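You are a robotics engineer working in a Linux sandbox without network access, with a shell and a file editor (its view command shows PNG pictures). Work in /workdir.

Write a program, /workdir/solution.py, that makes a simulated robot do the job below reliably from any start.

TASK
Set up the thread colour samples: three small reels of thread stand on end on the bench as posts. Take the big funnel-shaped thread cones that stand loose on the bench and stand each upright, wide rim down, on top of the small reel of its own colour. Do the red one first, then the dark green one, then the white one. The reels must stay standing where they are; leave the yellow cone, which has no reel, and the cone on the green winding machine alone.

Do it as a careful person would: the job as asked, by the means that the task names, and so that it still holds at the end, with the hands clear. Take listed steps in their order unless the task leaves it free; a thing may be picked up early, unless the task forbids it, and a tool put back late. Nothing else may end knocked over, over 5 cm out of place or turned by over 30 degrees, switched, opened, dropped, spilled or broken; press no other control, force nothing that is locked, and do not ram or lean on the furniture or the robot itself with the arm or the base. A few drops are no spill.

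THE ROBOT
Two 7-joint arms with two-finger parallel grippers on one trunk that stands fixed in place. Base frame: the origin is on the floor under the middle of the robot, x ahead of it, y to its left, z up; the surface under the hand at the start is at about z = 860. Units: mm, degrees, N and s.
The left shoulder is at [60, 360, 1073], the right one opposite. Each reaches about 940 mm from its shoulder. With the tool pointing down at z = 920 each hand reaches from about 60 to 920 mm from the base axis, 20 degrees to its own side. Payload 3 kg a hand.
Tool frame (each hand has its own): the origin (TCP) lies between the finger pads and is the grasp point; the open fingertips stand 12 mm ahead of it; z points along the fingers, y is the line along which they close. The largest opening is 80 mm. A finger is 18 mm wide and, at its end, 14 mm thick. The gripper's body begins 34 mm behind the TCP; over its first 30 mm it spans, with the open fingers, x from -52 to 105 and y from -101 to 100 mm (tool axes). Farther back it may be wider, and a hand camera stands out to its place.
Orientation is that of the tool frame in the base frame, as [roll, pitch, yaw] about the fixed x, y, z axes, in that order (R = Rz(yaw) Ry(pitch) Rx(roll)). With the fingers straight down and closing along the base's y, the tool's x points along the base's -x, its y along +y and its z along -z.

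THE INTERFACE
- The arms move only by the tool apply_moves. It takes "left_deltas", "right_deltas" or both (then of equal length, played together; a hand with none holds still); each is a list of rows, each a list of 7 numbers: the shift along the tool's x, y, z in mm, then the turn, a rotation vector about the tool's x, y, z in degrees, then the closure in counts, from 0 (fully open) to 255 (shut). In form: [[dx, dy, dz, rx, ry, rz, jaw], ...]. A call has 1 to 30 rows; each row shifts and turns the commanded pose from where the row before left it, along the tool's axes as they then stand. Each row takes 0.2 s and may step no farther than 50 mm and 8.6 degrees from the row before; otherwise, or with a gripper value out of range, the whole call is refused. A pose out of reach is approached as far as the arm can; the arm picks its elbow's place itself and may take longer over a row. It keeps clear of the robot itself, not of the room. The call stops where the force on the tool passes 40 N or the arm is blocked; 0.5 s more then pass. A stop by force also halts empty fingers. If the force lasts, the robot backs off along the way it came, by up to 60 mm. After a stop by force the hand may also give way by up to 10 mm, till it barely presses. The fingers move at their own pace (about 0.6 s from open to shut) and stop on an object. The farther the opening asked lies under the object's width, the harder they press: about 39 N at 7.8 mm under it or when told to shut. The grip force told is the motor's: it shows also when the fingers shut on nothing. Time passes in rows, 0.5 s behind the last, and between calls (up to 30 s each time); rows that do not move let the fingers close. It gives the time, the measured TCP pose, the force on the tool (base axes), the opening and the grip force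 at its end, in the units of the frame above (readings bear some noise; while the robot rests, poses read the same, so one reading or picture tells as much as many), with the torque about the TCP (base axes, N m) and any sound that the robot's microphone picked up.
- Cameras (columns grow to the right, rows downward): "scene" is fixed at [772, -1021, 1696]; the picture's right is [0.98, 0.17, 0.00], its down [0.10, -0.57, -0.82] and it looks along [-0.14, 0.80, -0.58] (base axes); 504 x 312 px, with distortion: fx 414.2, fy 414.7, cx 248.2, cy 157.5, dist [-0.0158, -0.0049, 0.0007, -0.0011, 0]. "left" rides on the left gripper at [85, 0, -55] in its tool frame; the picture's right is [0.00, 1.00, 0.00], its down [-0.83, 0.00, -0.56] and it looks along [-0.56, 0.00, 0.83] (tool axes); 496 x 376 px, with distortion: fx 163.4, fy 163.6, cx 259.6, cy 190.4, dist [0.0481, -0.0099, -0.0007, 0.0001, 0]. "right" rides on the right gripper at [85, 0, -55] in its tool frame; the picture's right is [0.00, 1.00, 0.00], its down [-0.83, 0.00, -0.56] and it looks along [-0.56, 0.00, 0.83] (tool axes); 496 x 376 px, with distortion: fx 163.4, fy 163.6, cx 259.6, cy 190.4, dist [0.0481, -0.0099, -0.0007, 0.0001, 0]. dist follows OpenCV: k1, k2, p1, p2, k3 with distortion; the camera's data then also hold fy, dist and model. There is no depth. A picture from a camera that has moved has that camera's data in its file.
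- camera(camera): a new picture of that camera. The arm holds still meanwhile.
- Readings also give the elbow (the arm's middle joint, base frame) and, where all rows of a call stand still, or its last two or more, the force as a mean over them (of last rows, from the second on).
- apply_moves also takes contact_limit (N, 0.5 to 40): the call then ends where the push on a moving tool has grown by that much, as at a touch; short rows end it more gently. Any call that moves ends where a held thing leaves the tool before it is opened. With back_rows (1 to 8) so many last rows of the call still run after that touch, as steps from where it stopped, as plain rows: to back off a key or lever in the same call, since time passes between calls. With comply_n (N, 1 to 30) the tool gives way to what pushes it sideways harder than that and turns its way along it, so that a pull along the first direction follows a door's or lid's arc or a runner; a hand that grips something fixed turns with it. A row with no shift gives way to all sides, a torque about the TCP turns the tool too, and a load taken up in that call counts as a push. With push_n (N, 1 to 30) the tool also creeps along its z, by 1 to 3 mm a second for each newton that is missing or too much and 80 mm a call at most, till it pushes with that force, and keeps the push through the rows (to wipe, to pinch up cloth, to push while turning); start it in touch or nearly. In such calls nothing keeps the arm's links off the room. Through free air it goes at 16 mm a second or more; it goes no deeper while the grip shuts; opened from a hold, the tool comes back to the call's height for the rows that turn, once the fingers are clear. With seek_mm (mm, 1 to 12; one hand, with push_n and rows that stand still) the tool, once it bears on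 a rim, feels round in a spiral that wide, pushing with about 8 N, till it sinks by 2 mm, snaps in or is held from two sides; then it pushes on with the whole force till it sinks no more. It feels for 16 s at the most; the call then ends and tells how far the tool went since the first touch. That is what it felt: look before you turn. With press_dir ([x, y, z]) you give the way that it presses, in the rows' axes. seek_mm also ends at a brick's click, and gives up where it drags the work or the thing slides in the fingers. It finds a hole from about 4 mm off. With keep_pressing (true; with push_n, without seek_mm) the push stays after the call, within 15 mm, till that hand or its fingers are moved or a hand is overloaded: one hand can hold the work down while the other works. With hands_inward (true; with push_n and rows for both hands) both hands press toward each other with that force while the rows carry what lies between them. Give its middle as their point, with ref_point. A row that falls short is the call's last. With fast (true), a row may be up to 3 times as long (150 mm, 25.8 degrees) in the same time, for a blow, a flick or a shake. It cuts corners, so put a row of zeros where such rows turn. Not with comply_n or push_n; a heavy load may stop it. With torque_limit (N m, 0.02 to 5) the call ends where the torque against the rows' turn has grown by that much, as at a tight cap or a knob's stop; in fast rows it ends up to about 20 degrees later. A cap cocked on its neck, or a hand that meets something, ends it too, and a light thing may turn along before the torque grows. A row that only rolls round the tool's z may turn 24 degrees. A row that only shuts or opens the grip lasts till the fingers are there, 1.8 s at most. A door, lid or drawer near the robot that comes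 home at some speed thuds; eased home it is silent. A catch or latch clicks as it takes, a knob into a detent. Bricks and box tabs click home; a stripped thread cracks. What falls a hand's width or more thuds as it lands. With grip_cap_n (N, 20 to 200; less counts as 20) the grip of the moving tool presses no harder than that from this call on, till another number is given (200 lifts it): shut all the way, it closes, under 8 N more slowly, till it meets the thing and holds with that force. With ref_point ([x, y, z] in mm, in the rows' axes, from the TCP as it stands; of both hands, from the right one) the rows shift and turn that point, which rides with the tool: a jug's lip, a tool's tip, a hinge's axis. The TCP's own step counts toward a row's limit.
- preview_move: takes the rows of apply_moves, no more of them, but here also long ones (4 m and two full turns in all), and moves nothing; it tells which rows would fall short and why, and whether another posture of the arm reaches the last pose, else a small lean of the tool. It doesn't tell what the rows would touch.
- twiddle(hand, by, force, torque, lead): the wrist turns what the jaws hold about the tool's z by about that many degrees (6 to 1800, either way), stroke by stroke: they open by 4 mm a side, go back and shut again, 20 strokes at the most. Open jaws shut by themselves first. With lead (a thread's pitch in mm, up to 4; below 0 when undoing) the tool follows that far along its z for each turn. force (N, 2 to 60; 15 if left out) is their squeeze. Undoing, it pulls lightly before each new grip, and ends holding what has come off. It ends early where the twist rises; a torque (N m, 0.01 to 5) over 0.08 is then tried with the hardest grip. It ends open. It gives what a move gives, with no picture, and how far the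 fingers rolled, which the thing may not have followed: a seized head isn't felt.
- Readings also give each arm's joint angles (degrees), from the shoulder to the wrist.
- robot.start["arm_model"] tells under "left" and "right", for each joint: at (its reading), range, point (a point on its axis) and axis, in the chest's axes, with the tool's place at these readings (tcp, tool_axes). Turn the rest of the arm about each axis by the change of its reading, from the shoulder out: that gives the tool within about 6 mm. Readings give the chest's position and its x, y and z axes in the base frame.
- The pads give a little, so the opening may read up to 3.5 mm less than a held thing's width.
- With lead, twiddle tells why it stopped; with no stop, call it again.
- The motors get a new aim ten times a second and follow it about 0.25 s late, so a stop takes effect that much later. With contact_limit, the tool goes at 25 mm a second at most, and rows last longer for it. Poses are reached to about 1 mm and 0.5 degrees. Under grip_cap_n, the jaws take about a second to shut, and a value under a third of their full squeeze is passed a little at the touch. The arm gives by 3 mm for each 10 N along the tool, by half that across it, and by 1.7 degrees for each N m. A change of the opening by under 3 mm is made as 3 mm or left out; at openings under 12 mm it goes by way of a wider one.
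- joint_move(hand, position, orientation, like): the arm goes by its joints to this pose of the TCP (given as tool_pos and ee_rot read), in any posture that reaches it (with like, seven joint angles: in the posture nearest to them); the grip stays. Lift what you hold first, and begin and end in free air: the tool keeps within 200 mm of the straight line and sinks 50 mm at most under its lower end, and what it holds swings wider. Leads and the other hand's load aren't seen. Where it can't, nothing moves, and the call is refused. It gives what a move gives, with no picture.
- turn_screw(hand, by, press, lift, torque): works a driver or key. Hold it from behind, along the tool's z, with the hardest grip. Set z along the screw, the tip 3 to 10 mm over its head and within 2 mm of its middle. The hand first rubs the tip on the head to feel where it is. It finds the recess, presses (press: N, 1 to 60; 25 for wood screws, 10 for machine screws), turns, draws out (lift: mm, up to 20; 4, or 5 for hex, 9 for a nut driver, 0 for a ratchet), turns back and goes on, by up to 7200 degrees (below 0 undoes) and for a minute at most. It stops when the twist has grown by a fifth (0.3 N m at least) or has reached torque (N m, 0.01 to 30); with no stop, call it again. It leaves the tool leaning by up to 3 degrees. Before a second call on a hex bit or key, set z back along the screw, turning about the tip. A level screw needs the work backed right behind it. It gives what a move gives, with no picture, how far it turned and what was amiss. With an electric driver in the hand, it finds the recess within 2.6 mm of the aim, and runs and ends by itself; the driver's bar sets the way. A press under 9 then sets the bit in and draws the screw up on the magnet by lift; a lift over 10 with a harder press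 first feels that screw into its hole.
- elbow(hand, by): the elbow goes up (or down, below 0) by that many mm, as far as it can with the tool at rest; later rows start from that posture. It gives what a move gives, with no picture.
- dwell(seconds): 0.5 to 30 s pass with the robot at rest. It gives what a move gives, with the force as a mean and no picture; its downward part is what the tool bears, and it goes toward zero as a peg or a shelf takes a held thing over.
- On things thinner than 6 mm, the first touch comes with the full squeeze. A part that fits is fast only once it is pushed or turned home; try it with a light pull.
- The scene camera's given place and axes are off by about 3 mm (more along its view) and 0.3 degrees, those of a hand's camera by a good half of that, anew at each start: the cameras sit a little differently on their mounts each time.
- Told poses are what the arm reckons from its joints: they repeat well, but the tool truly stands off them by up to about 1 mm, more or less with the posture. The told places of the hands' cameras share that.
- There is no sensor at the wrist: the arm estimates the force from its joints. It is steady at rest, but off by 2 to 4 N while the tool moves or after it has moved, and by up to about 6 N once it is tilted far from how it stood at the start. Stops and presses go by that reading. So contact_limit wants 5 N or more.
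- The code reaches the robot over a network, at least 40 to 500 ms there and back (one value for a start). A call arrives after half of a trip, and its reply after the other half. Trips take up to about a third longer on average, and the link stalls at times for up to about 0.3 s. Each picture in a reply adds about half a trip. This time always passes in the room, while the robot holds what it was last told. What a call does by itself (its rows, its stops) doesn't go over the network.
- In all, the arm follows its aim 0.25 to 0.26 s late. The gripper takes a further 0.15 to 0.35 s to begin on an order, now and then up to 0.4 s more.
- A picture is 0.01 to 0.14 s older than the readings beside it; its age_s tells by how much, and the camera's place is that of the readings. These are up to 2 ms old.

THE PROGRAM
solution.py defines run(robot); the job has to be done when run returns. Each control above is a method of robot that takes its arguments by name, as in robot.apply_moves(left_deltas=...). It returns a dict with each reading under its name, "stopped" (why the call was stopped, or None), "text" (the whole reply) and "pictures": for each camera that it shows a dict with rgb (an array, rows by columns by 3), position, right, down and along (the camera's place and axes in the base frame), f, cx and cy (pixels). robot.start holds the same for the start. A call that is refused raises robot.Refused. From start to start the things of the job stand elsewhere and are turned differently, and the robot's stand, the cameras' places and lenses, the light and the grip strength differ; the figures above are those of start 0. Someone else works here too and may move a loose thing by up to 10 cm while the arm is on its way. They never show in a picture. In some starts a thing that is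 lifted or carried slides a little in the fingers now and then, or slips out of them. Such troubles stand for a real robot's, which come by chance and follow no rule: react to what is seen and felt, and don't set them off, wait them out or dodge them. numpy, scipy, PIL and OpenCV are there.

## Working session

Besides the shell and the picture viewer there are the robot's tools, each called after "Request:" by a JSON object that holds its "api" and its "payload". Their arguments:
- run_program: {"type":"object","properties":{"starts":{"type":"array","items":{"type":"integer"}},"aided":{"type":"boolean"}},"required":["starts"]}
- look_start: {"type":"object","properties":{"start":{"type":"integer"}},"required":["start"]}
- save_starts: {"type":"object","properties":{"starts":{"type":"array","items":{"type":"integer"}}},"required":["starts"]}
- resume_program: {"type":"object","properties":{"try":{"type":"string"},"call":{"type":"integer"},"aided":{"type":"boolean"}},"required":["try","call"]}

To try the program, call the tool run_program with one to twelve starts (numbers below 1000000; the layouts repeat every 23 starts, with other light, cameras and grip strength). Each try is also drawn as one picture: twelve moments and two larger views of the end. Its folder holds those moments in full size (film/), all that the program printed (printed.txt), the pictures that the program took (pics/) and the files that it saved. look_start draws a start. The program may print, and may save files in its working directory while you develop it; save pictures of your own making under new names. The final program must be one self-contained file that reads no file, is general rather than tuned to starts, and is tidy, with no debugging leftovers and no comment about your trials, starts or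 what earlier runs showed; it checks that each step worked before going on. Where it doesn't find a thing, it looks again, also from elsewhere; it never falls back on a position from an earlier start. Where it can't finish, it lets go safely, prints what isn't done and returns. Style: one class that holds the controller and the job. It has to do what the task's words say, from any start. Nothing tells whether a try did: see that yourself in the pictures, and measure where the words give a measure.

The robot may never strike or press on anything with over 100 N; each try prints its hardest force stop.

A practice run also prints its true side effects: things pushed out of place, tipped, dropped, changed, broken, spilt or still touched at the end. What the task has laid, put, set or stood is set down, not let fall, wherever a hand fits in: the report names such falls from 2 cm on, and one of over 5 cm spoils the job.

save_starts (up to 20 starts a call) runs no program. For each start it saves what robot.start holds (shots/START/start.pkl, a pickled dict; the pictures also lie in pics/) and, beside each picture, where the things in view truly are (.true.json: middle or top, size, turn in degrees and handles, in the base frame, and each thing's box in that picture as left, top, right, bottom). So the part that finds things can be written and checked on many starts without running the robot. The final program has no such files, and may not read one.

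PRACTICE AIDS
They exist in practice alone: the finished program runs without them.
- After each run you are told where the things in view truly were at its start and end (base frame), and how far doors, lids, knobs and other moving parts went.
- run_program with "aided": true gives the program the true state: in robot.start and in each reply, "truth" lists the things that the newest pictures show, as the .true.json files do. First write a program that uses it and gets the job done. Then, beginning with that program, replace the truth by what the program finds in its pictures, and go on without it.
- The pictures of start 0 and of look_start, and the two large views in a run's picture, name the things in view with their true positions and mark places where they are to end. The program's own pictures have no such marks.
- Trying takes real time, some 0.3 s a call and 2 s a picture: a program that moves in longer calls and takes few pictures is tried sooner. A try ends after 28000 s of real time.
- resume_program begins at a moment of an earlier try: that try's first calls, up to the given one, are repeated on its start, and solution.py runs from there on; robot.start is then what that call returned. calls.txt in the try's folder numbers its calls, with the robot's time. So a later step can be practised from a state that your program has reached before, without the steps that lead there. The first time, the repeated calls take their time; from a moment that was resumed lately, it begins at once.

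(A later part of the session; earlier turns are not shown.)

Request:
{"api": "run_program", "payload": {"starts": [0,1,2,3,4,5], "aided": true}}

```text
start 0: the program ran to its end; ended at 190 s after 228 calls; force stops 0; side effects: none; picture: runs/005_start0/film.png
truly, at the start (base frame, mm): thread cone middle [674.0, 51.0, 917.0], turned -128.0 degrees; reel of thread middle [855.0, -7.0, 890.0], turned 132.0 degrees; thread cone middle [562.0, -148.0, 917.0], turned 1.0 degrees; reel of thread middle [842.0, -106.0, 890.0], turned 20.0 degrees; thread cone middle [541.0, 91.0, 917.0], turned 81.0 degrees; reel of thread middle [872.0, -235.0, 890.0], turned -166.0 degrees; coated screen middle [750.0, 320.0, 871.0], turned -90.0 degrees; bare screen middle [750.0, -450.0, 871.0], turned -90.0 degrees
truly, at the end (base frame, mm): thread cone middle [607.0, -4.0, 917.0], turned -122.0 degrees; reel of thread middle [855.0, -7.0, 890.0], turned 132.0 degrees; thread cone middle [562.0, -148.0, 917.0], turned 1.0 degrees; reel of thread middle [842.0, -106.0, 890.0], turned 20.0 degrees; thread cone middle [541.0, 91.0, 917.0], turned 81.0 degrees; reel of thread middle [872.0, -235.0, 890.0], turned -166.0 degrees; coated screen middle [750.0, 320.0, 871.0], turned -90.0 degrees; bare screen middle [750.0, -450.0, 871.0], turned -90.0 degrees
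ia None
   164.5 r rows  5 [606.2, -3.6, 1006.0] [179.8, 33.1, -67.4] q[-30, 42, 66, 104, -6, 53, -81] w80.2 F[0.8, 0.1, -0.6] 
LOOK75 r CHANGED cr(-1,1,0) 1.00/1.0 MISSING [('cone', 'white')]
LOOK76 l/r/s ok cr(-1,1,0) 0.98/3.0 cg(0,-2,0) 0.94/2.0 cy[1088,2,860] 0.92/2.0 cw(-1,-1,0) 0.80/2.6 rr(-0,1,0) 0.95/1.1 rg(-0,1,0) 0.81/1.5 rw(-3,2,0) 0.95/1.4 
PLAN red right tilt 33 via None
   167.7 r rows  3 [606.6, -3.3, 1005.7] [-179.8, 33.0, -66.6] q[-30, 42, 66, 104, -6, 53, -81] w80.2 F[1.8, -0.6, 0.4] 
LOOK77 r CHANGED cr(-0,1,0) 1.00/1.0 MISSING [('cone', 'white')]
LOOK78 l/r/s ok cr(-0,1,0) 0.98/3.0 cg(0,-1,0) 0.94/2.0 cy[1088,2,860] 0.91/2.0 cw(-0,-2,0) 0.81/2.6 rr(-1,1,0) 0.93/1.2 rg(-0,1,0) 0.84/1.5 rw(-3,2,0) 0.95/1.4 
PLAN red right tilt 33 via None
   172.1 r rows  9 [607.3, -3.0, 1006.5] [-179.8, 33.0, -66.6] q[-29, 42, 66, 104, -6, 53, -81] w80.2 F[1.2, -0.2, 0.2] 
LOOK79 r CHANGED cr(-0,1,0) 1.00/1.0 MISSING [('cone', 'white')]
LOOK80 l/r/s ok cr(-0,1,0) 0.97/3.0 cg(0,-1,0) 0.95/2.0 cy[1088,2,860] 0.91/2.0 cw(-1,-1,0) 0.81/2.6 rr(-1,1,0) 0.93/1.2 rg(-0,1,0) 0.85/1.5 rw(-3,2,0) 0.93/1.4 
PLAN red right tilt 33 via None
   175.7 r rows  5 [606.6, -3.1, 1006.4] [-179.8, 33.1, -66.6] q[-29, 42, 66, 104, -6, 53, -81] w80.2 F[-0.5, -0.6, 0.0] 
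LOOK81 r CHANGED cr(-0,1,0) 0.99/1.0 MISSING [('cone', 'white')]
LOOK82 l/r/s ok cr(-0,1,0) 0.98/3.0 cg(0,-1,0) 0.95/2.0 cy[1088,2,860] 0.91/2.0 cw(-1,-2,0) 0.81/2.6 rr(-1,1,0) 0.95/1.2 rg(-0,1,0) 0.83/1.5 rw(-3,2,0) 0.94/1.4 
PLAN red right tilt 33 via None
   180.0 r rows  9 [607.0, -3.6, 1005.9] [179.7, 32.8, -67.3] q[-29, 42, 66, 104, -6, 53, -81] w80.2 F[1.3, -1.0, -0.8] 
LOOK83 r CHANGED cr(-1,1,0) 1.00/1.0 MISSING [('cone', 'white')]
The red cone: the red cone was not where the hand came for it.
   182.6 r rows  8 [607.1, -3.5, 1089.2] [179.7, 32.8, -67.3] q[-32, 38, 72, 98, -3, 62, -78] w80.2 F[1.1, 0.5, 0.0] 
LOOK84 l/r/s ok cr(-1,0,0) 0.98/3.0 cg(0,-1,0) 0.97/2.0 cy[1088,2,860] 0.92/2.0 cw(-0,-0,0) 0.90/3.0 rr(-0,1,0) 0.94/1.1 rg(-0,0,0) 0.81/1.5 rw(-3,2,0) 0.94/1.4 
   187.3 r rows 13 [599.3, -165.0, 1170.0] [-180.0, 10.1, -165.1] q[-33, -7, 50, 112, 5, 63, 1] w80.2 F[0.0, 0.9, -0.7] 
   189.6 l rows  7 [599.7, 164.4, 1170.4] [179.8, 9.9, 165.1] q[12, -4, 8, 111, -1, 63, 5] w80.2 F[-0.7, 1.7, -0.7] 
LOOK85 l/r/s ok cr(0,0,0) 0.99/3.0 cg(1,-0,0) 0.99/3.0 cy[1089,1,860] 0.94/3.0 cw(1,-0,0) 0.91/3.0 rr(1,0,0) 0.95/2.5 rg(0,0,0) 0.88/2.9 rw(-1,1,0) 0.98/3.0 
Not done: the red, green, white cone.
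cpu 48.3

start 1: the program ran to its end; ended at 159 s after 142 calls; force stops 0; side effects: none; picture: runs/005_start1/film.png
truly, at the start (base frame, mm): thread cone middle [733.0, -40.0, 917.0], turned 21.0 degrees; reel of thread middle [833.0, 71.0, 890.0], turned 37.0 degrees; thread cone middle [649.0, -211.0, 917.0], turned -173.0 degrees; reel of thread middle [851.0, -82.0, 890.0], turned -90.0 degrees; thread cone middle [549.0, 40.0, 917.0], turned -69.0 degrees; reel of thread middle [839.0, -248.0, 890.0], turned 102.0 degrees; bare screen middle [750.0, -450.0, 871.0], turned -90.0 degrees
truly, at the end (base frame, mm): thread cone middle [836.0, 70.0, 977.0], turned 25.0 degrees; reel of thread middle [833.0, 71.0, 890.0], turned 37.0 degrees; thread cone middle [852.0, -83.0, 977.0], turned -172.0 degrees; reel of thread middle [851.0, -82.0, 890.0], turned -90.0 degrees; thread cone middle [843.0, -246.0, 977.0], turned -69.0 degrees; reel of thread middle [839.0, -248.0, 890.0], turned 102.0 degrees; coated screen middle [750.0, 320.0, 871.0], turned -90.0 degrees; bare screen middle [750.0, -450.0, 871.0], turned -90.0 degrees
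truly, parts that move: exposure unit power switch slides from 0 (shut) to 16 (open) mm: -0 at the start, -0 to -0 on the way, -0 at the end
 19.8, -141.4] q[24, 17, 15, 123, -11, 21, 9] w43.2 F[-0.2, -0.5, -0.4] 
LOOK40 r ok cg(0,-0,0) 0.85/0.9 cy[962,-31,860] 0.99/1.0 cw(-0,-2,1)t1/0 HELD 0.81/1.0 rr(3,-0,0) 0.79/1.0 rg(1,1,0) 0.87/1.0 
   136.1 r rows  3 [550.9, 39.6, 983.1] [-179.9, 19.8, -141.4] q[23, 13, 16, 122, -8, 25, 7] w43.2 F[-1.5, -0.2, -0.6] 
LOOK41 r ok cg(0,-0,0) 0.92/1.0 cy[962,-30,860] 0.98/1.0 cw(-1,-1,1)t1/0 HELD 0.85/1.0 rr(3,0,0) 0.93/1.0 rg(1,1,0) 0.88/1.0 
   142.3 r rows 25 [842.6, -244.6, 1043.0] [180.0, 19.7, -141.8] q[-2, 38, 12, 73, 4, 52, -34] w43.2 F[-1.4, 1.5, -2.7] 
LOOK42 r/s ok cr(1,-4,0) 0.98/1.8 cg(1,-0,0) 0.97/2.0 cy[962,-30,860] 0.93/1.9 cw(-2,-2,2)t2/0 HELD 0.80/1.7 rr(3,0,0) 0.88/1.2 rg(2,1,0) 0.90/1.0 rw(2,0,0) 0.97/1.1 
   144.4 r rows  4 [843.7, -244.9, 1020.7] [-179.6, 17.1, -141.7] q[0, 41, 10, 71, 2, 54, -33] w43.2 F[-2.5, 0.9, -1.0] 
LOOK43 r/s ok cr(1,-5,0) 0.97/1.8 cg(1,-1,0) 0.97/2.0 cy[961,-31,860] 0.93/1.6 cw(-1,-2,1)t0/3 HELD 0.79/1.7 rr(3,0,0) 0.89/1.2 rg(2,1,0) 0.89/1.0 rw(2,1,0) 0.97/0.8 
   146.2 r rows  2 [844.6, -243.7, 1013.6] [-179.6, 17.0, -141.7] q[0, 41, 10, 72, 2, 53, -32] w43.2 F[-1.0, -1.4, -1.5] 
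   148.4 r rows 14 [845.3, -243.7, 1008.0] [-179.6, 17.1, -141.7] q[0, 42, 10, 72, 2, 52, -33] w43.2 F[-1.4, 0.5, 0.1] stopped in row 7 (right hand): the force on the tool changed by as much as 
   150.0 r rows 10 [845.0, -243.9, 1007.9] [-179.5, 17.5, -141.7] q[0, 41, 10, 72, 2, 52, -33] w43.2 F[-2.2, 0.8, 0.2] stopped in row 5 (right hand): the force on the tool changed by as much as 
LOOK44 r ok cr(1,-5,0) 0.96/1.0 cg(1,-1,0) 0.97/1.0 cy[961,-31,860] 0.81/0.5 cw(-1,-2,1)t1/2 HELD 0.96/0.7 rr(3,0,0) 0.94/1.0 rg(2,1,0) 0.90/0.9 
   151.5 r rows  1 [845.0, -243.7, 1007.8] [-179.3, 17.1, -141.6] q[0, 41, 10, 72, 2, 52, -32] w80.0 F[-1.9, 0.1, -0.7] 
   153.2 r rows  5 [844.5, -243.8, 1066.4] [-179.2, 17.1, -141.6] q[0, 39, 10, 67, 2, 59, -32] w80.0 F[-0.7, 0.4, -1.1] 
LOOK45 r ok cr(1,-5,0) 0.98/1.0 cg(1,-1,0) 0.97/1.0 cy[961,-31,860] 0.99/1.0 cw(-0,-1,0) 0.97/1.0 rr(3,0,0) 0.97/0.9 rg(2,1,0) 0.95/0.7 
   155.9 r rows  8 [599.7, -166.4, 1169.6] [180.0, 10.1, -165.0] q[7, -4, 12, 112, 0, 63, 5] w80.0 F[0.0, -0.2, -0.1] 
   158.2 l rows  7 [599.7, 164.9, 1170.0] [179.7, 9.9, 165.1] q[0, -4, 20, 111, 0, 63, 5] w80.0 F[-0.5, 1.9, 0.4] 
LOOK46 l/r/s ok cr(2,-3,0) 0.98/2.8 cg(1,-1,0) 0.98/2.6 cy[962,-30,860] 0.98/2.1 cw(-0,-1,0) 0.86/3.0 rr(3,1,0) 0.90/1.3 rg(3,1,0) 0.90/1.3 rw(2,1,0) 0.95/1.6 
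All three cones stand on their reels.
cpu 11.6

start 2: the program ran to its end; ended at 223 s after 196 calls; force stops 0; side effects: thread cone tipped; thread cone was dropped, not set down; picture: runs/005_start2/film.png
truly, at the start (base frame, mm): thread cone middle [918.0, -27.0, 917.0], turned -168.0 degrees; reel of thread middle [896.0, 148.0, 890.0], turned -52.0 degrees; thread cone middle [687.0, -182.0, 917.0], turned -79.0 degrees; reel of thread middle [834.0, 23.0, 890.0], turned 70.0 degrees; thread cone middle [652.0, -34.0, 917.0], turned 110.0 degrees; reel of thread middle [877.0, -121.0, 890.0], turned 95.0 degrees; coated screen middle [800.0, 370.0, 871.0], turned -90.0 degrees
truly, at the end (base frame, mm): thread cone middle [898.0, 147.0, 977.0], turned -169.0 degrees; reel of thread middle [896.0, 148.0, 890.0], turned -52.0 degrees; thread cone middle [675.0, 41.0, 884.0], turned -69.0 degrees; reel of thread middle [834.0, 23.0, 890.0], turned 70.0 degrees; thread cone middle [652.0, -34.0, 917.0], turned 110.0 degrees; reel of thread middle [877.0, -121.0, 890.0], turned 95.0 degrees; coated screen middle [800.0, 370.0, 871.0], turned -90.0 degrees; bare screen middle [800.0, -400.0, 871.0], turned -90.0 degrees
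w(0,-2,0) 0.90/1.0 
   197.3 l rows  3 [720.0, 109.8, 982.8] [179.7, 26.9, 158.9] q[20, 23, 1, 111, -2, 20, 1] w43.4 F[1.5, -1.5, -2.4] 
LOOK54 l ok cg(-2,1,-2)t6/0 HELD 0.88/1.0 cw(-2,1,0) 0.92/0.9 rr(5,-0,0) 0.95/1.0 rw(0,-2,0) 0.78/1.0 
   200.2 l rows 15 [772.3, 71.5, 1029.6] [-179.7, 24.6, 160.9] q[22, 30, 1, 90, -2, 35, 5] w20.8 F[0.6, -0.8, 0.3] stopped in row 8 (left hand): the held thing left the tool; the commanded p
The green cone: the cone slipped out of the fingers.
   201.8 l rows  1 [772.1, 71.6, 1029.6] [-179.7, 24.8, 160.9] q[22, 30, 1, 91, -2, 35, 5] w79.6 F[0.8, -0.9, 0.3] 
   203.8 l rows  6 [771.8, 72.0, 1089.8] [-179.7, 24.7, 160.9] q[21, 27, 1, 86, -2, 42, 4] w79.6 F[1.7, -1.2, -1.4] 
LOOK55 l/r/s CHANGED cr(1,1,0) 1.00/2.8 cg(-2,-1,1)t98/97 0.44/2.1 cy[1012,12,860] 0.97/3.0 cw(-1,0,0) 0.96/1.2 rr(4,1,0) 0.94/1.1 rg(1,-0,0) 0.91/2.1 rw(0,-2,0) 0.96/2.5 
The green cone: no clear grasp takes the green cone to its reel.
LOOK56 l/r/s ok cr(1,1,0) 1.00/2.8 cg(-2,-1,1)t98/97 0.94/1.3 cy[1012,12,860] 0.97/3.0 cw(-0,-0,0) 0.95/1.2 rr(3,1,0) 0.95/1.1 rg(1,-0,0) 0.91/2.1 rw(0,-2,0) 0.97/2.5 
The green cone: no clear grasp takes the green cone to its reel.
LOOK57 l/r/s ok cr(1,1,0) 1.00/2.8 cg(-2,-1,1)t98/97 0.94/1.3 cy[1012,12,860] 0.97/3.0 cw(-0,-0,0) 0.95/1.2 rr(3,1,0) 0.95/1.1 rg(1,-0,0) 0.92/2.1 rw(0,-2,0) 0.96/2.5 
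The green cone: no clear grasp takes the green cone to its reel.
LOOK58 l/r/s ok cr(1,1,0) 1.00/2.8 cg(-2,-1,1)t98/97 0.94/1.3 cy[1012,12,860] 0.98/3.0 cw(-0,-0,0) 0.97/1.2 rr(3,1,0) 0.95/1.0 rg(0,-0,0) 0.91/2.1 rw(0,-2,0) 0.97/2.5 
The green cone: no clear grasp takes the green cone to its reel.
LOOK59 l/r/s ok cr(1,1,0) 1.00/2.8 cg(-2,-1,1)t98/97 0.94/1.3 cy[1012,12,860] 0.97/3.0 cw(-0,-0,0) 0.95/1.2 rr(3,1,0) 0.95/1.0 rg(0,-0,0) 0.91/2.1 rw(0,-2,0) 0.97/2.5 
The green cone: no clear grasp takes the green cone to its reel.
LOOK60 l/r/s ok cr(1,1,0) 1.00/2.8 cg(-2,-1,1)t98/97 0.94/1.3 cy[1012,12,860] 0.97/3.0 cw(-0,-0,0) 0.94/1.2 rr(3,1,0) 0.95/1.0 rg(0,-0,0) 0.91/2.2 rw(0,-2,0) 0.96/2.4 
   218.9 l rows  7 [600.3, 164.5, 1169.4] [179.9, 10.1, 165.3] q[20, -4, 0, 111, -1, 63, 6] w79.6 F[1.2, -1.5, 0.4] 
   222.0 r rows  7 [599.0, -165.6, 1171.0] [-179.8, 10.1, -165.1] q[7, -4, 12, 111, 0, 63, 5] w79.8 F[0.3, -0.4, 2.1] 
LOOK61 l/r/s ok cr(1,1,0) 0.99/1.9 cg(-3,-0,1)t98/97 0.91/3.0 cy[1012,12,860] 0.98/3.0 cw(-0,-0,0) 0.87/3.0 rr(3,1,0) 0.96/1.3 rg(0,-0,0) 0.89/2.7 rw(0,-1,0) 0.96/2.7 
Not done: the green, white cone.
cpu 24.8

start 3: the program ran to its end; ended at 372 s after 296 calls; force stops 0; side effects: none; picture: runs/005_start3/film.png
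truly, at the start (base frame, mm): thread cone middle [631.0, -43.0, 917.0], turned 175.0 degrees; reel of thread middle [800.0, 158.0, 890.0], turned 66.0 degrees; thread cone middle [618.0, -182.0, 917.0], turned 11.0 degrees; reel of thread middle [727.0, 133.0, 890.0], turned 126.0 degrees; thread cone middle [539.0, 73.0, 917.0], turned -74.0 degrees; reel of thread middle [714.0, -125.0, 890.0], turned 168.0 degrees
truly, at the end (base frame, mm): thread cone middle [803.0, 156.0, 977.0], turned -174.0 degrees; reel of thread middle [800.0, 158.0, 890.0], turned 66.0 degrees; thread cone middle [727.0, 132.0, 977.0], turned 43.0 degrees; reel of thread middle [727.0, 133.0, 890.0], turned 126.0 degrees; thread cone middle [717.0, -124.0, 977.0], turned -77.0 degrees; reel of thread middle [714.0, -125.0, 890.0], turned 168.0 degrees; thread cone middle [855.0, 50.0, 917.0], turned 180.0 degrees; coated screen middle [750.0, 370.0, 871.0], turned -90.0 degrees; bare screen middle [750.0, -400.0, 871.0], turned -90.0 degrees
truly, parts that move: exposure unit power switch slides from 0 (shut) to 16 (open) mm: -0 at the start, -0 to -0 on the way, -0 at the end
LOOK90 r ok cg(0,-2,0) 0.99/0.8 cy[866,46,860] 0.71/0.9 cw(-1,-3,0) 0.76/1.0 rg(3,-1,0) 0.96/1.0 
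   346.0 r rows  1 [538.0, 69.8, 948.1] [179.8, 20.4, -138.1] q[26, 18, 15, 121, -11, 21, 8] w44.0 F[0.3, -0.2, 1.9] 
LOOK91 r ok cy[866,47,860] 0.75/1.0 cw(-4,-4,4)t3/0 HELD 0.89/1.0 
   347.9 r rows  3 [538.6, 70.0, 982.6] [179.8, 20.3, -138.1] q[25, 15, 17, 120, -9, 25, 6] w44.0 F[0.1, -0.1, -1.4] 
LOOK92 r ok cy[865,47,860] 0.83/1.0 cw(-4,-5,4)t3/0 HELD 0.93/1.0 rg(4,-1,0) 0.96/0.6 
   353.1 r rows 18 [717.9, -125.0, 1041.0] [179.8, 17.0, -140.9] q[7, 20, 13, 101, 2, 43, -22] w44.0 F[0.3, 0.7, 0.6] 
LOOK93 r/s ok cr(-1,-4,0) 0.97/1.9 cg(0,-2,0) 0.92/1.1 cy[861,47,860] 0.97/1.0 cw(-3,-4,4)t2/3 HELD 0.96/1.6 rr(-0,-2,0) 0.95/1.7 rg(3,-1,0) 0.98/1.0 rw(1,-3,0) 0.92/1.5 
   355.8 r rows  4 [716.8, -124.4, 1018.2] [180.0, 18.7, -140.8] q[6, 21, 14, 104, 3, 38, -23] w44.0 F[-1.2, 0.3, 0.7] 
LOOK94 r/s ok cr(-1,-4,0) 0.97/1.7 cg(0,-2,0) 0.88/1.7 cy[859,47,860] 0.96/1.0 cw(-3,-5,4)t0/2 HELD 0.97/1.3 rr(0,-2,0) 0.96/1.8 rg(2,-0,0) 0.99/1.0 rw(1,-2,0) 0.95/1.3 
   357.9 r rows  1 [716.8, -124.4, 1012.4] [180.0, 18.7, -140.8] q[6, 22, 14, 104, 3, 37, -23] w44.0 F[0.2, -0.3, 0.5] 
   360.1 r rows 14 [716.9, -124.3, 1008.3] [180.0, 19.0, -140.9] q[6, 22, 14, 105, 3, 36, -23] w44.0 F[0.8, -0.3, 0.2] stopped in row 7 (right hand): the force on the tool changed by as much as 
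   361.6 r rows 11 [717.0, -124.4, 1008.3] [179.8, 18.7, -140.9] q[6, 22, 14, 104, 3, 37, -23] w44.0 F[0.6, -0.1, 2.1] stopped in row 3 (right hand): the force on the tool changed by as much as 
LOOK95 r ok cr(-1,-4,0) 0.98/0.6 cg(0,-2,0) 0.81/1.0 cw(-3,-5,4)t2/1 HELD 0.99/0.7 rr(0,-2,0) 0.98/1.0 rg(2,0,0) 0.99/1.0 
   363.5 r rows  1 [717.0, -124.4, 1008.4] [179.8, 18.7, -140.9] q[6, 22, 14, 104, 3, 37, -23] w80.0 F[0.7, 0.1, 1.6] 
   365.3 r rows  5 [717.1, -125.2, 1066.5] [179.8, 18.7, -140.9] q[6, 18, 14, 101, 3, 44, -22] w80.0 F[1.4, 0.2, 0.9] 
LOOK96 r ok cg(0,-1,0) 0.98/1.0 cy[857,47,860] 0.92/1.0 cw(-1,-2,0) 0.94/1.0 rr(0,-2,0) 0.97/1.0 rg(2,1,0) 0.99/0.9 
   368.1 r rows  6 [600.0, -165.1, 1170.0] [-179.9, 10.0, -165.0] q[5, -4, 14, 111, 0, 63, 5] w80.0 F[0.8, -0.1, 1.0] 
   370.5 l rows  7 [599.2, 164.4, 1170.2] [179.7, 10.1, 164.9] q[4, -4, 16, 111, 0, 63, 5] w80.0 F[0.2, 1.6, -0.1] 
LOOK97 l/r/s ok cr(-0,-3,0) 1.00/3.0 cg(1,-1,0) 0.98/3.0 cy[857,47,860] 0.98/3.0 cw(-0,-2,0) 0.92/3.0 rr(0,-3,0) 0.91/1.4 rg(2,0,0) 0.89/1.7 rw(1,-2,0) 0.97/1.5 
All three cones stand on their reels.
cpu 32.2

start 4: the program ran to its end; ended at 797 s after 527 calls; force stops 0; side effects: thread cone tipped; picture: runs/005_start4/film.png
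truly, at the start (base frame, mm): thread cone middle [649.0, -62.0, 917.0], turned -20.0 degrees; reel of thread middle [715.0, 88.0, 890.0], turned 100.0 degrees; thread cone middle [540.0, -187.0, 917.0], turned 83.0 degrees; reel of thread middle [881.0, -60.0, 890.0], turned 147.0 degrees; thread cone middle [560.0, 93.0, 917.0], turned -117.0 degrees; reel of thread middle [774.0, -172.0, 890.0], turned 52.0 degrees; coated screen middle [750.0, 320.0, 871.0], turned -90.0 degrees; bare screen middle [750.0, -450.0, 871.0], turned -90.0 degrees
truly, at the end (base frame, mm): thread cone middle [716.0, 87.0, 977.0], turned -19.0 degrees; reel of thread middle [715.0, 88.0, 890.0], turned 100.0 degrees; thread cone middle [695.0, -111.0, 884.0], turned 133.0 degrees; reel of thread middle [881.0, -60.0, 890.0], turned 147.0 degrees; thread cone middle [560.0, 93.0, 917.0], turned -117.0 degrees; reel of thread middle [774.0, -172.0, 890.0], turned 52.0 degrees; coated screen middle [750.0, 320.0, 871.0], turned -90.0 degrees; bare screen middle [750.0, -450.0, 871.0], turned -90.0 degrees
D 0.90/2.4 cy[961,36,860] 0.99/2.0 cw(1,0,0) 0.78/2.0 rg(2,3,0) 0.92/2.3 rw(1,2,0) 0.91/1.8 MISSING [('reel', 'red')]
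Looking from where the hand is: no clear path for the right hand.
LOOK146 l/r/s ok cr(-0,1,0) 0.98/2.0 cg(-1,1,-1)t96/94 HELD 0.90/2.4 cy[961,36,860] 0.99/2.0 cw(1,-0,0) 0.76/2.0 rg(2,3,0) 0.91/2.3 rw(1,2,0) 0.92/1.8 MISSING [('reel', 'red')]
   761.4 r rows  7 [699.2, -299.5, 1171.1] [-179.8, 14.9, -109.8] q[-132, -17, 126, 91, 29, 76, -81] w79.6 F[0.4, 0.7, 1.2] 
LOOK147 l/r/s ok cr(-0,1,0) 0.99/2.0 cg(-1,1,-1)t96/94 HELD 0.96/2.5 cy[960,36,860] 0.99/2.0 cw(1,-0,0) 0.80/1.0 rg(2,3,0) 0.91/2.3 rw(1,2,0) 0.92/2.3 MISSING [('reel', 'red')]
   767.0 r rows 10 [640.3, -329.8, 1220.2] [-179.8, -0.2, 179.7] q[-115, -9, 113, 92, 8, 85, -2] w79.6 F[0.5, 0.3, 1.6] 
LOOK148 l/r/s ok cr(0,1,0) 0.99/2.0 cg(-1,0,-0)t96/93 HELD 0.95/2.3 cy[961,36,860] 0.99/2.0 cw(1,-0,0) 0.80/1.0 rg(2,3,0) 0.93/2.3 rw(1,2,0) 0.94/1.5 MISSING [('reel', 'red')]
While putting the cone back: cannot find the red reel.
   775.5 l rows 50 [669.5, -130.8, 879.7] [-180.0, -42.8, 39.2] q[37, 59, 18, 62, -63, 72, -67] w44.2 F[-0.1, -2.5, 1.5] stopped in row 26 (left hand): the force on the tool changed by as much as 
   777.2 l rows 27 [669.4, -130.9, 879.7] [-180.0, -42.8, 39.2] q[37, 59, 18, 62, -63, 72, -67] w44.2 F[-0.1, -2.6, 1.4] stopped in row 4 (left hand): the force on the tool changed by as much as w
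   778.7 l rows  1 [669.4, -130.9, 879.7] [-180.0, -42.8, 39.2] q[37, 59, 18, 62, -63, 72, -67] w79.9 F[0.0, -2.6, 1.1] 
   780.7 l rows  5 [669.0, -130.7, 937.6] [-180.0, -42.8, 39.1] q[36, 54, 19, 63, -61, 75, -70] w79.9 F[2.3, -3.2, 0.6] 
LOOK149 l CHANGED cg(-2,1,1)t98/97 0.53/1.0 rg(0,2,0) 0.93/0.9 rw(1,2,0) 0.93/0.6 MISSING [('reel', 'red')]
   785.1 l rows 13 [669.9, -129.8, 1090.0] [-180.0, -42.7, 39.2] q[38, 48, 20, 53, -57, 86, -82] w79.9 F[2.3, -1.1, -0.8] 
LOOK150 l/r/s ok cr(-0,2,0) 0.99/2.0 cg(-2,0,1)t98/97 0.99/2.8 cy[961,36,860] 0.99/2.0 cw(-0,1,0) 0.87/2.0 rg(0,2,0) 0.94/1.5 rw(1,2,0) 0.91/1.5 MISSING [('reel', 'red')]
   792.2 l rows 18 [601.2, 164.9, 1170.3] [-179.9, 10.0, 164.7] q[9, -4, 10, 111, 0, 63, 4] w79.9 F[0.0, -1.3, 2.0] 
   794.6 r rows  6 [599.6, -165.4, 1170.3] [-180.0, 9.9, -165.0] q[-100, 8, 122, 111, -9, 63, 11] w79.6 F[0.0, -2.4, 0.9] 
LOOK151 l/r/s ok cr(-0,1,0) 0.98/3.0 cg(-2,0,1)t98/97 0.99/2.8 cy[961,36,860] 0.98/3.0 cw(0,0,0) 0.88/3.0 rr(1,-0,0) 0.88/1.3 rg(0,2,0) 0.87/2.7 rw(1,1,0) 0.96/2.6 
Not done: the green, white cone.
cpu 66.9

start 5: the program ran to its end; ended at 448 s after 498 calls; force stops 0; side effects: none; picture: runs/005_start5/film.png
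truly, at the start (base frame, mm): thread cone middle [620.0, -53.0, 917.0], turned 19.0 degrees; reel of thread middle [850.0, 144.0, 890.0], turned 34.0 degrees; thread cone middle [675.0, -177.0, 917.0], turned -129.0 degrees; reel of thread middle [729.0, 2.0, 890.0], turned -91.0 degrees; thread cone middle [625.0, 71.0, 917.0], turned 10.0 degrees; reel of thread middle [864.0, -44.0, 890.0], turned -15.0 degrees; coated screen middle [750.0, 370.0, 871.0], turned -90.0 degrees; bare screen middle [750.0, -400.0, 871.0], turned -90.0 degrees; thread cone middle [926.0, 50.0, 917.0], turned 180.0 degrees
truly, at the end (base frame, mm): thread cone middle [851.0, 143.0, 977.0], turned 29.0 degrees; reel of thread middle [850.0, 144.0, 890.0], turned 34.0 degrees; thread cone middle [675.0, -177.0, 917.0], turned -129.0 degrees; reel of thread middle [729.0, 2.0, 890.0], turned -91.0 degrees; thread cone middle [625.0, 71.0, 917.0], turned 10.0 degrees; reel of thread middle [864.0, -44.0, 890.0], turned -15.0 degrees; coated screen middle [750.0, 370.0, 871.0], turned -90.0 degrees; bare screen middle [750.0, -400.0, 871.0], turned -90.0 degrees; thread cone middle [926.0, 50.0, 917.0], turned 180.0 degrees
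q[12, 12, 4, 119, -2, 28, 1] w79.9 F[0.5, 0.4, 1.7] 
LOOK154 r ok cr(-2,3,0) 0.95/0.8 cg(-0,2,0) 1.00/1.0 cy[926,52,860] 0.92/1.0 rr(1,4,0) 0.98/1.0 rg(1,3,0) 0.92/1.0 rw(-0,2,0) 0.99/1.0 
   427.4 r rows  1 [674.3, -174.9, 993.0] [180.0, 20.0, -163.2] q[13, 13, 4, 120, -2, 26, 1] w79.9 F[1.2, 0.9, 2.3] 
   430.0 r rows 10 [674.9, -174.6, 948.2] [180.0, 20.0, -163.2] q[13, 18, 4, 121, -3, 21, 2] w79.9 F[1.1, 1.0, 1.3] 
LOOK155 r CHANGED cg(0,2,0) 0.89/1.0 rg(1,3,0) 0.89/1.0 rw(0,2,0) 0.89/0.8 MISSING [('cone', 'yellow')]
   432.1 r rows  5 [674.5, -174.8, 1007.1] [180.0, 20.0, -163.2] q[12, 12, 4, 120, -2, 28, 1] w79.9 F[1.4, 0.2, 0.4] 
LOOK156 l/r/s ok cr(-2,3,0) 0.97/2.5 cg(0,2,0) 0.94/3.0 cy[925,52,860] 0.94/2.0 cw(1,1,0) 0.97/2.4 rr(1,4,0) 0.93/1.5 rg(1,3,0) 0.86/2.2 rw(-0,2,0) 0.87/2.1 
PLAN green right tilt 20 via None
   434.8 r rows  6 [675.8, -175.0, 1005.4] [180.0, 20.0, -163.2] q[12, 12, 4, 119, -2, 28, 1] w79.9 F[2.1, 1.3, 1.1] 
LOOK157 r ok cr(-2,3,0) 0.95/0.8 cg(0,2,0) 1.00/1.0 cy[926,52,860] 0.93/1.0 rr(1,4,0) 0.99/1.0 rg(1,3,0) 0.91/1.0 rw(-0,2,0) 0.97/1.0 
   435.8 r rows  1 [674.2, -175.5, 993.8] [180.0, 20.0, -163.2] q[12, 13, 4, 120, -2, 27, 1] w79.9 F[2.3, -0.9, 1.9] 
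   438.4 r rows 10 [675.5, -175.2, 947.4] [180.0, 20.0, -163.2] q[13, 18, 4, 121, -3, 21, 2] w79.9 F[1.2, 0.7, 2.1] 
LOOK158 r CHANGED cg(1,2,0) 0.89/1.0 rr(1,4,0) 0.84/0.5 rg(1,3,0) 0.90/1.0 rw(0,2,0) 0.86/0.7 MISSING [('cone', 'yellow')]
   440.3 r rows  5 [675.4, -175.7, 1005.2] [180.0, 20.0, -163.2] q[12, 12, 5, 120, -2, 28, 1] w79.9 F[1.4, 0.3, 1.6] 
LOOK159 l/r/s ok cr(-2,3,0) 0.99/2.4 cg(1,2,0) 0.94/3.0 cy[925,51,860] 0.93/2.1 cw(1,1,0) 0.98/2.4 rr(1,4,0) 0.95/1.5 rg(1,3,0) 0.87/2.2 rw(-0,2,0) 0.87/2.1 
The green cone: the green cone was not where the hand came for it.
   443.3 r rows  8 [675.3, -175.8, 1090.4] [180.0, 20.0, -163.2] q[12, 6, 5, 114, -1, 40, 0] w79.9 F[2.1, 0.4, 1.2] 
LOOK160 l/r/s ok cr(-1,2,0) 0.99/2.7 cg(0,2,0) 0.94/3.0 cy[925,51,860] 0.97/2.1 cw(0,1,0) 0.92/3.0 rr(1,4,0) 0.96/1.5 rg(1,3,0) 0.88/2.2 rw(-0,2,0) 0.89/2.1 
   445.5 r rows  4 [600.0, -164.5, 1169.8] [179.9, 10.1, -165.2] q[13, -4, 7, 111, 0, 63, 5] w79.9 F[1.4, 0.5, 1.2] 
   447.8 l rows  7 [599.6, 165.1, 1169.1] [179.6, 9.8, 165.2] q[-7, -4, 26, 111, 1, 63, 4] w79.9 F[0.2, -0.1, -0.2] 
LOOK161 l/r/s ok cr(-1,1,0) 0.99/2.2 cg(0,2,0) 1.00/3.0 cy[926,51,860] 0.98/3.0 cw(-0,1,0) 0.97/3.0 rr(1,3,0) 0.97/1.1 rg(1,2,0) 0.89/2.4 rw(0,2,0) 0.93/2.4 
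Not done: the green, white cone.
cpu 47.3
```

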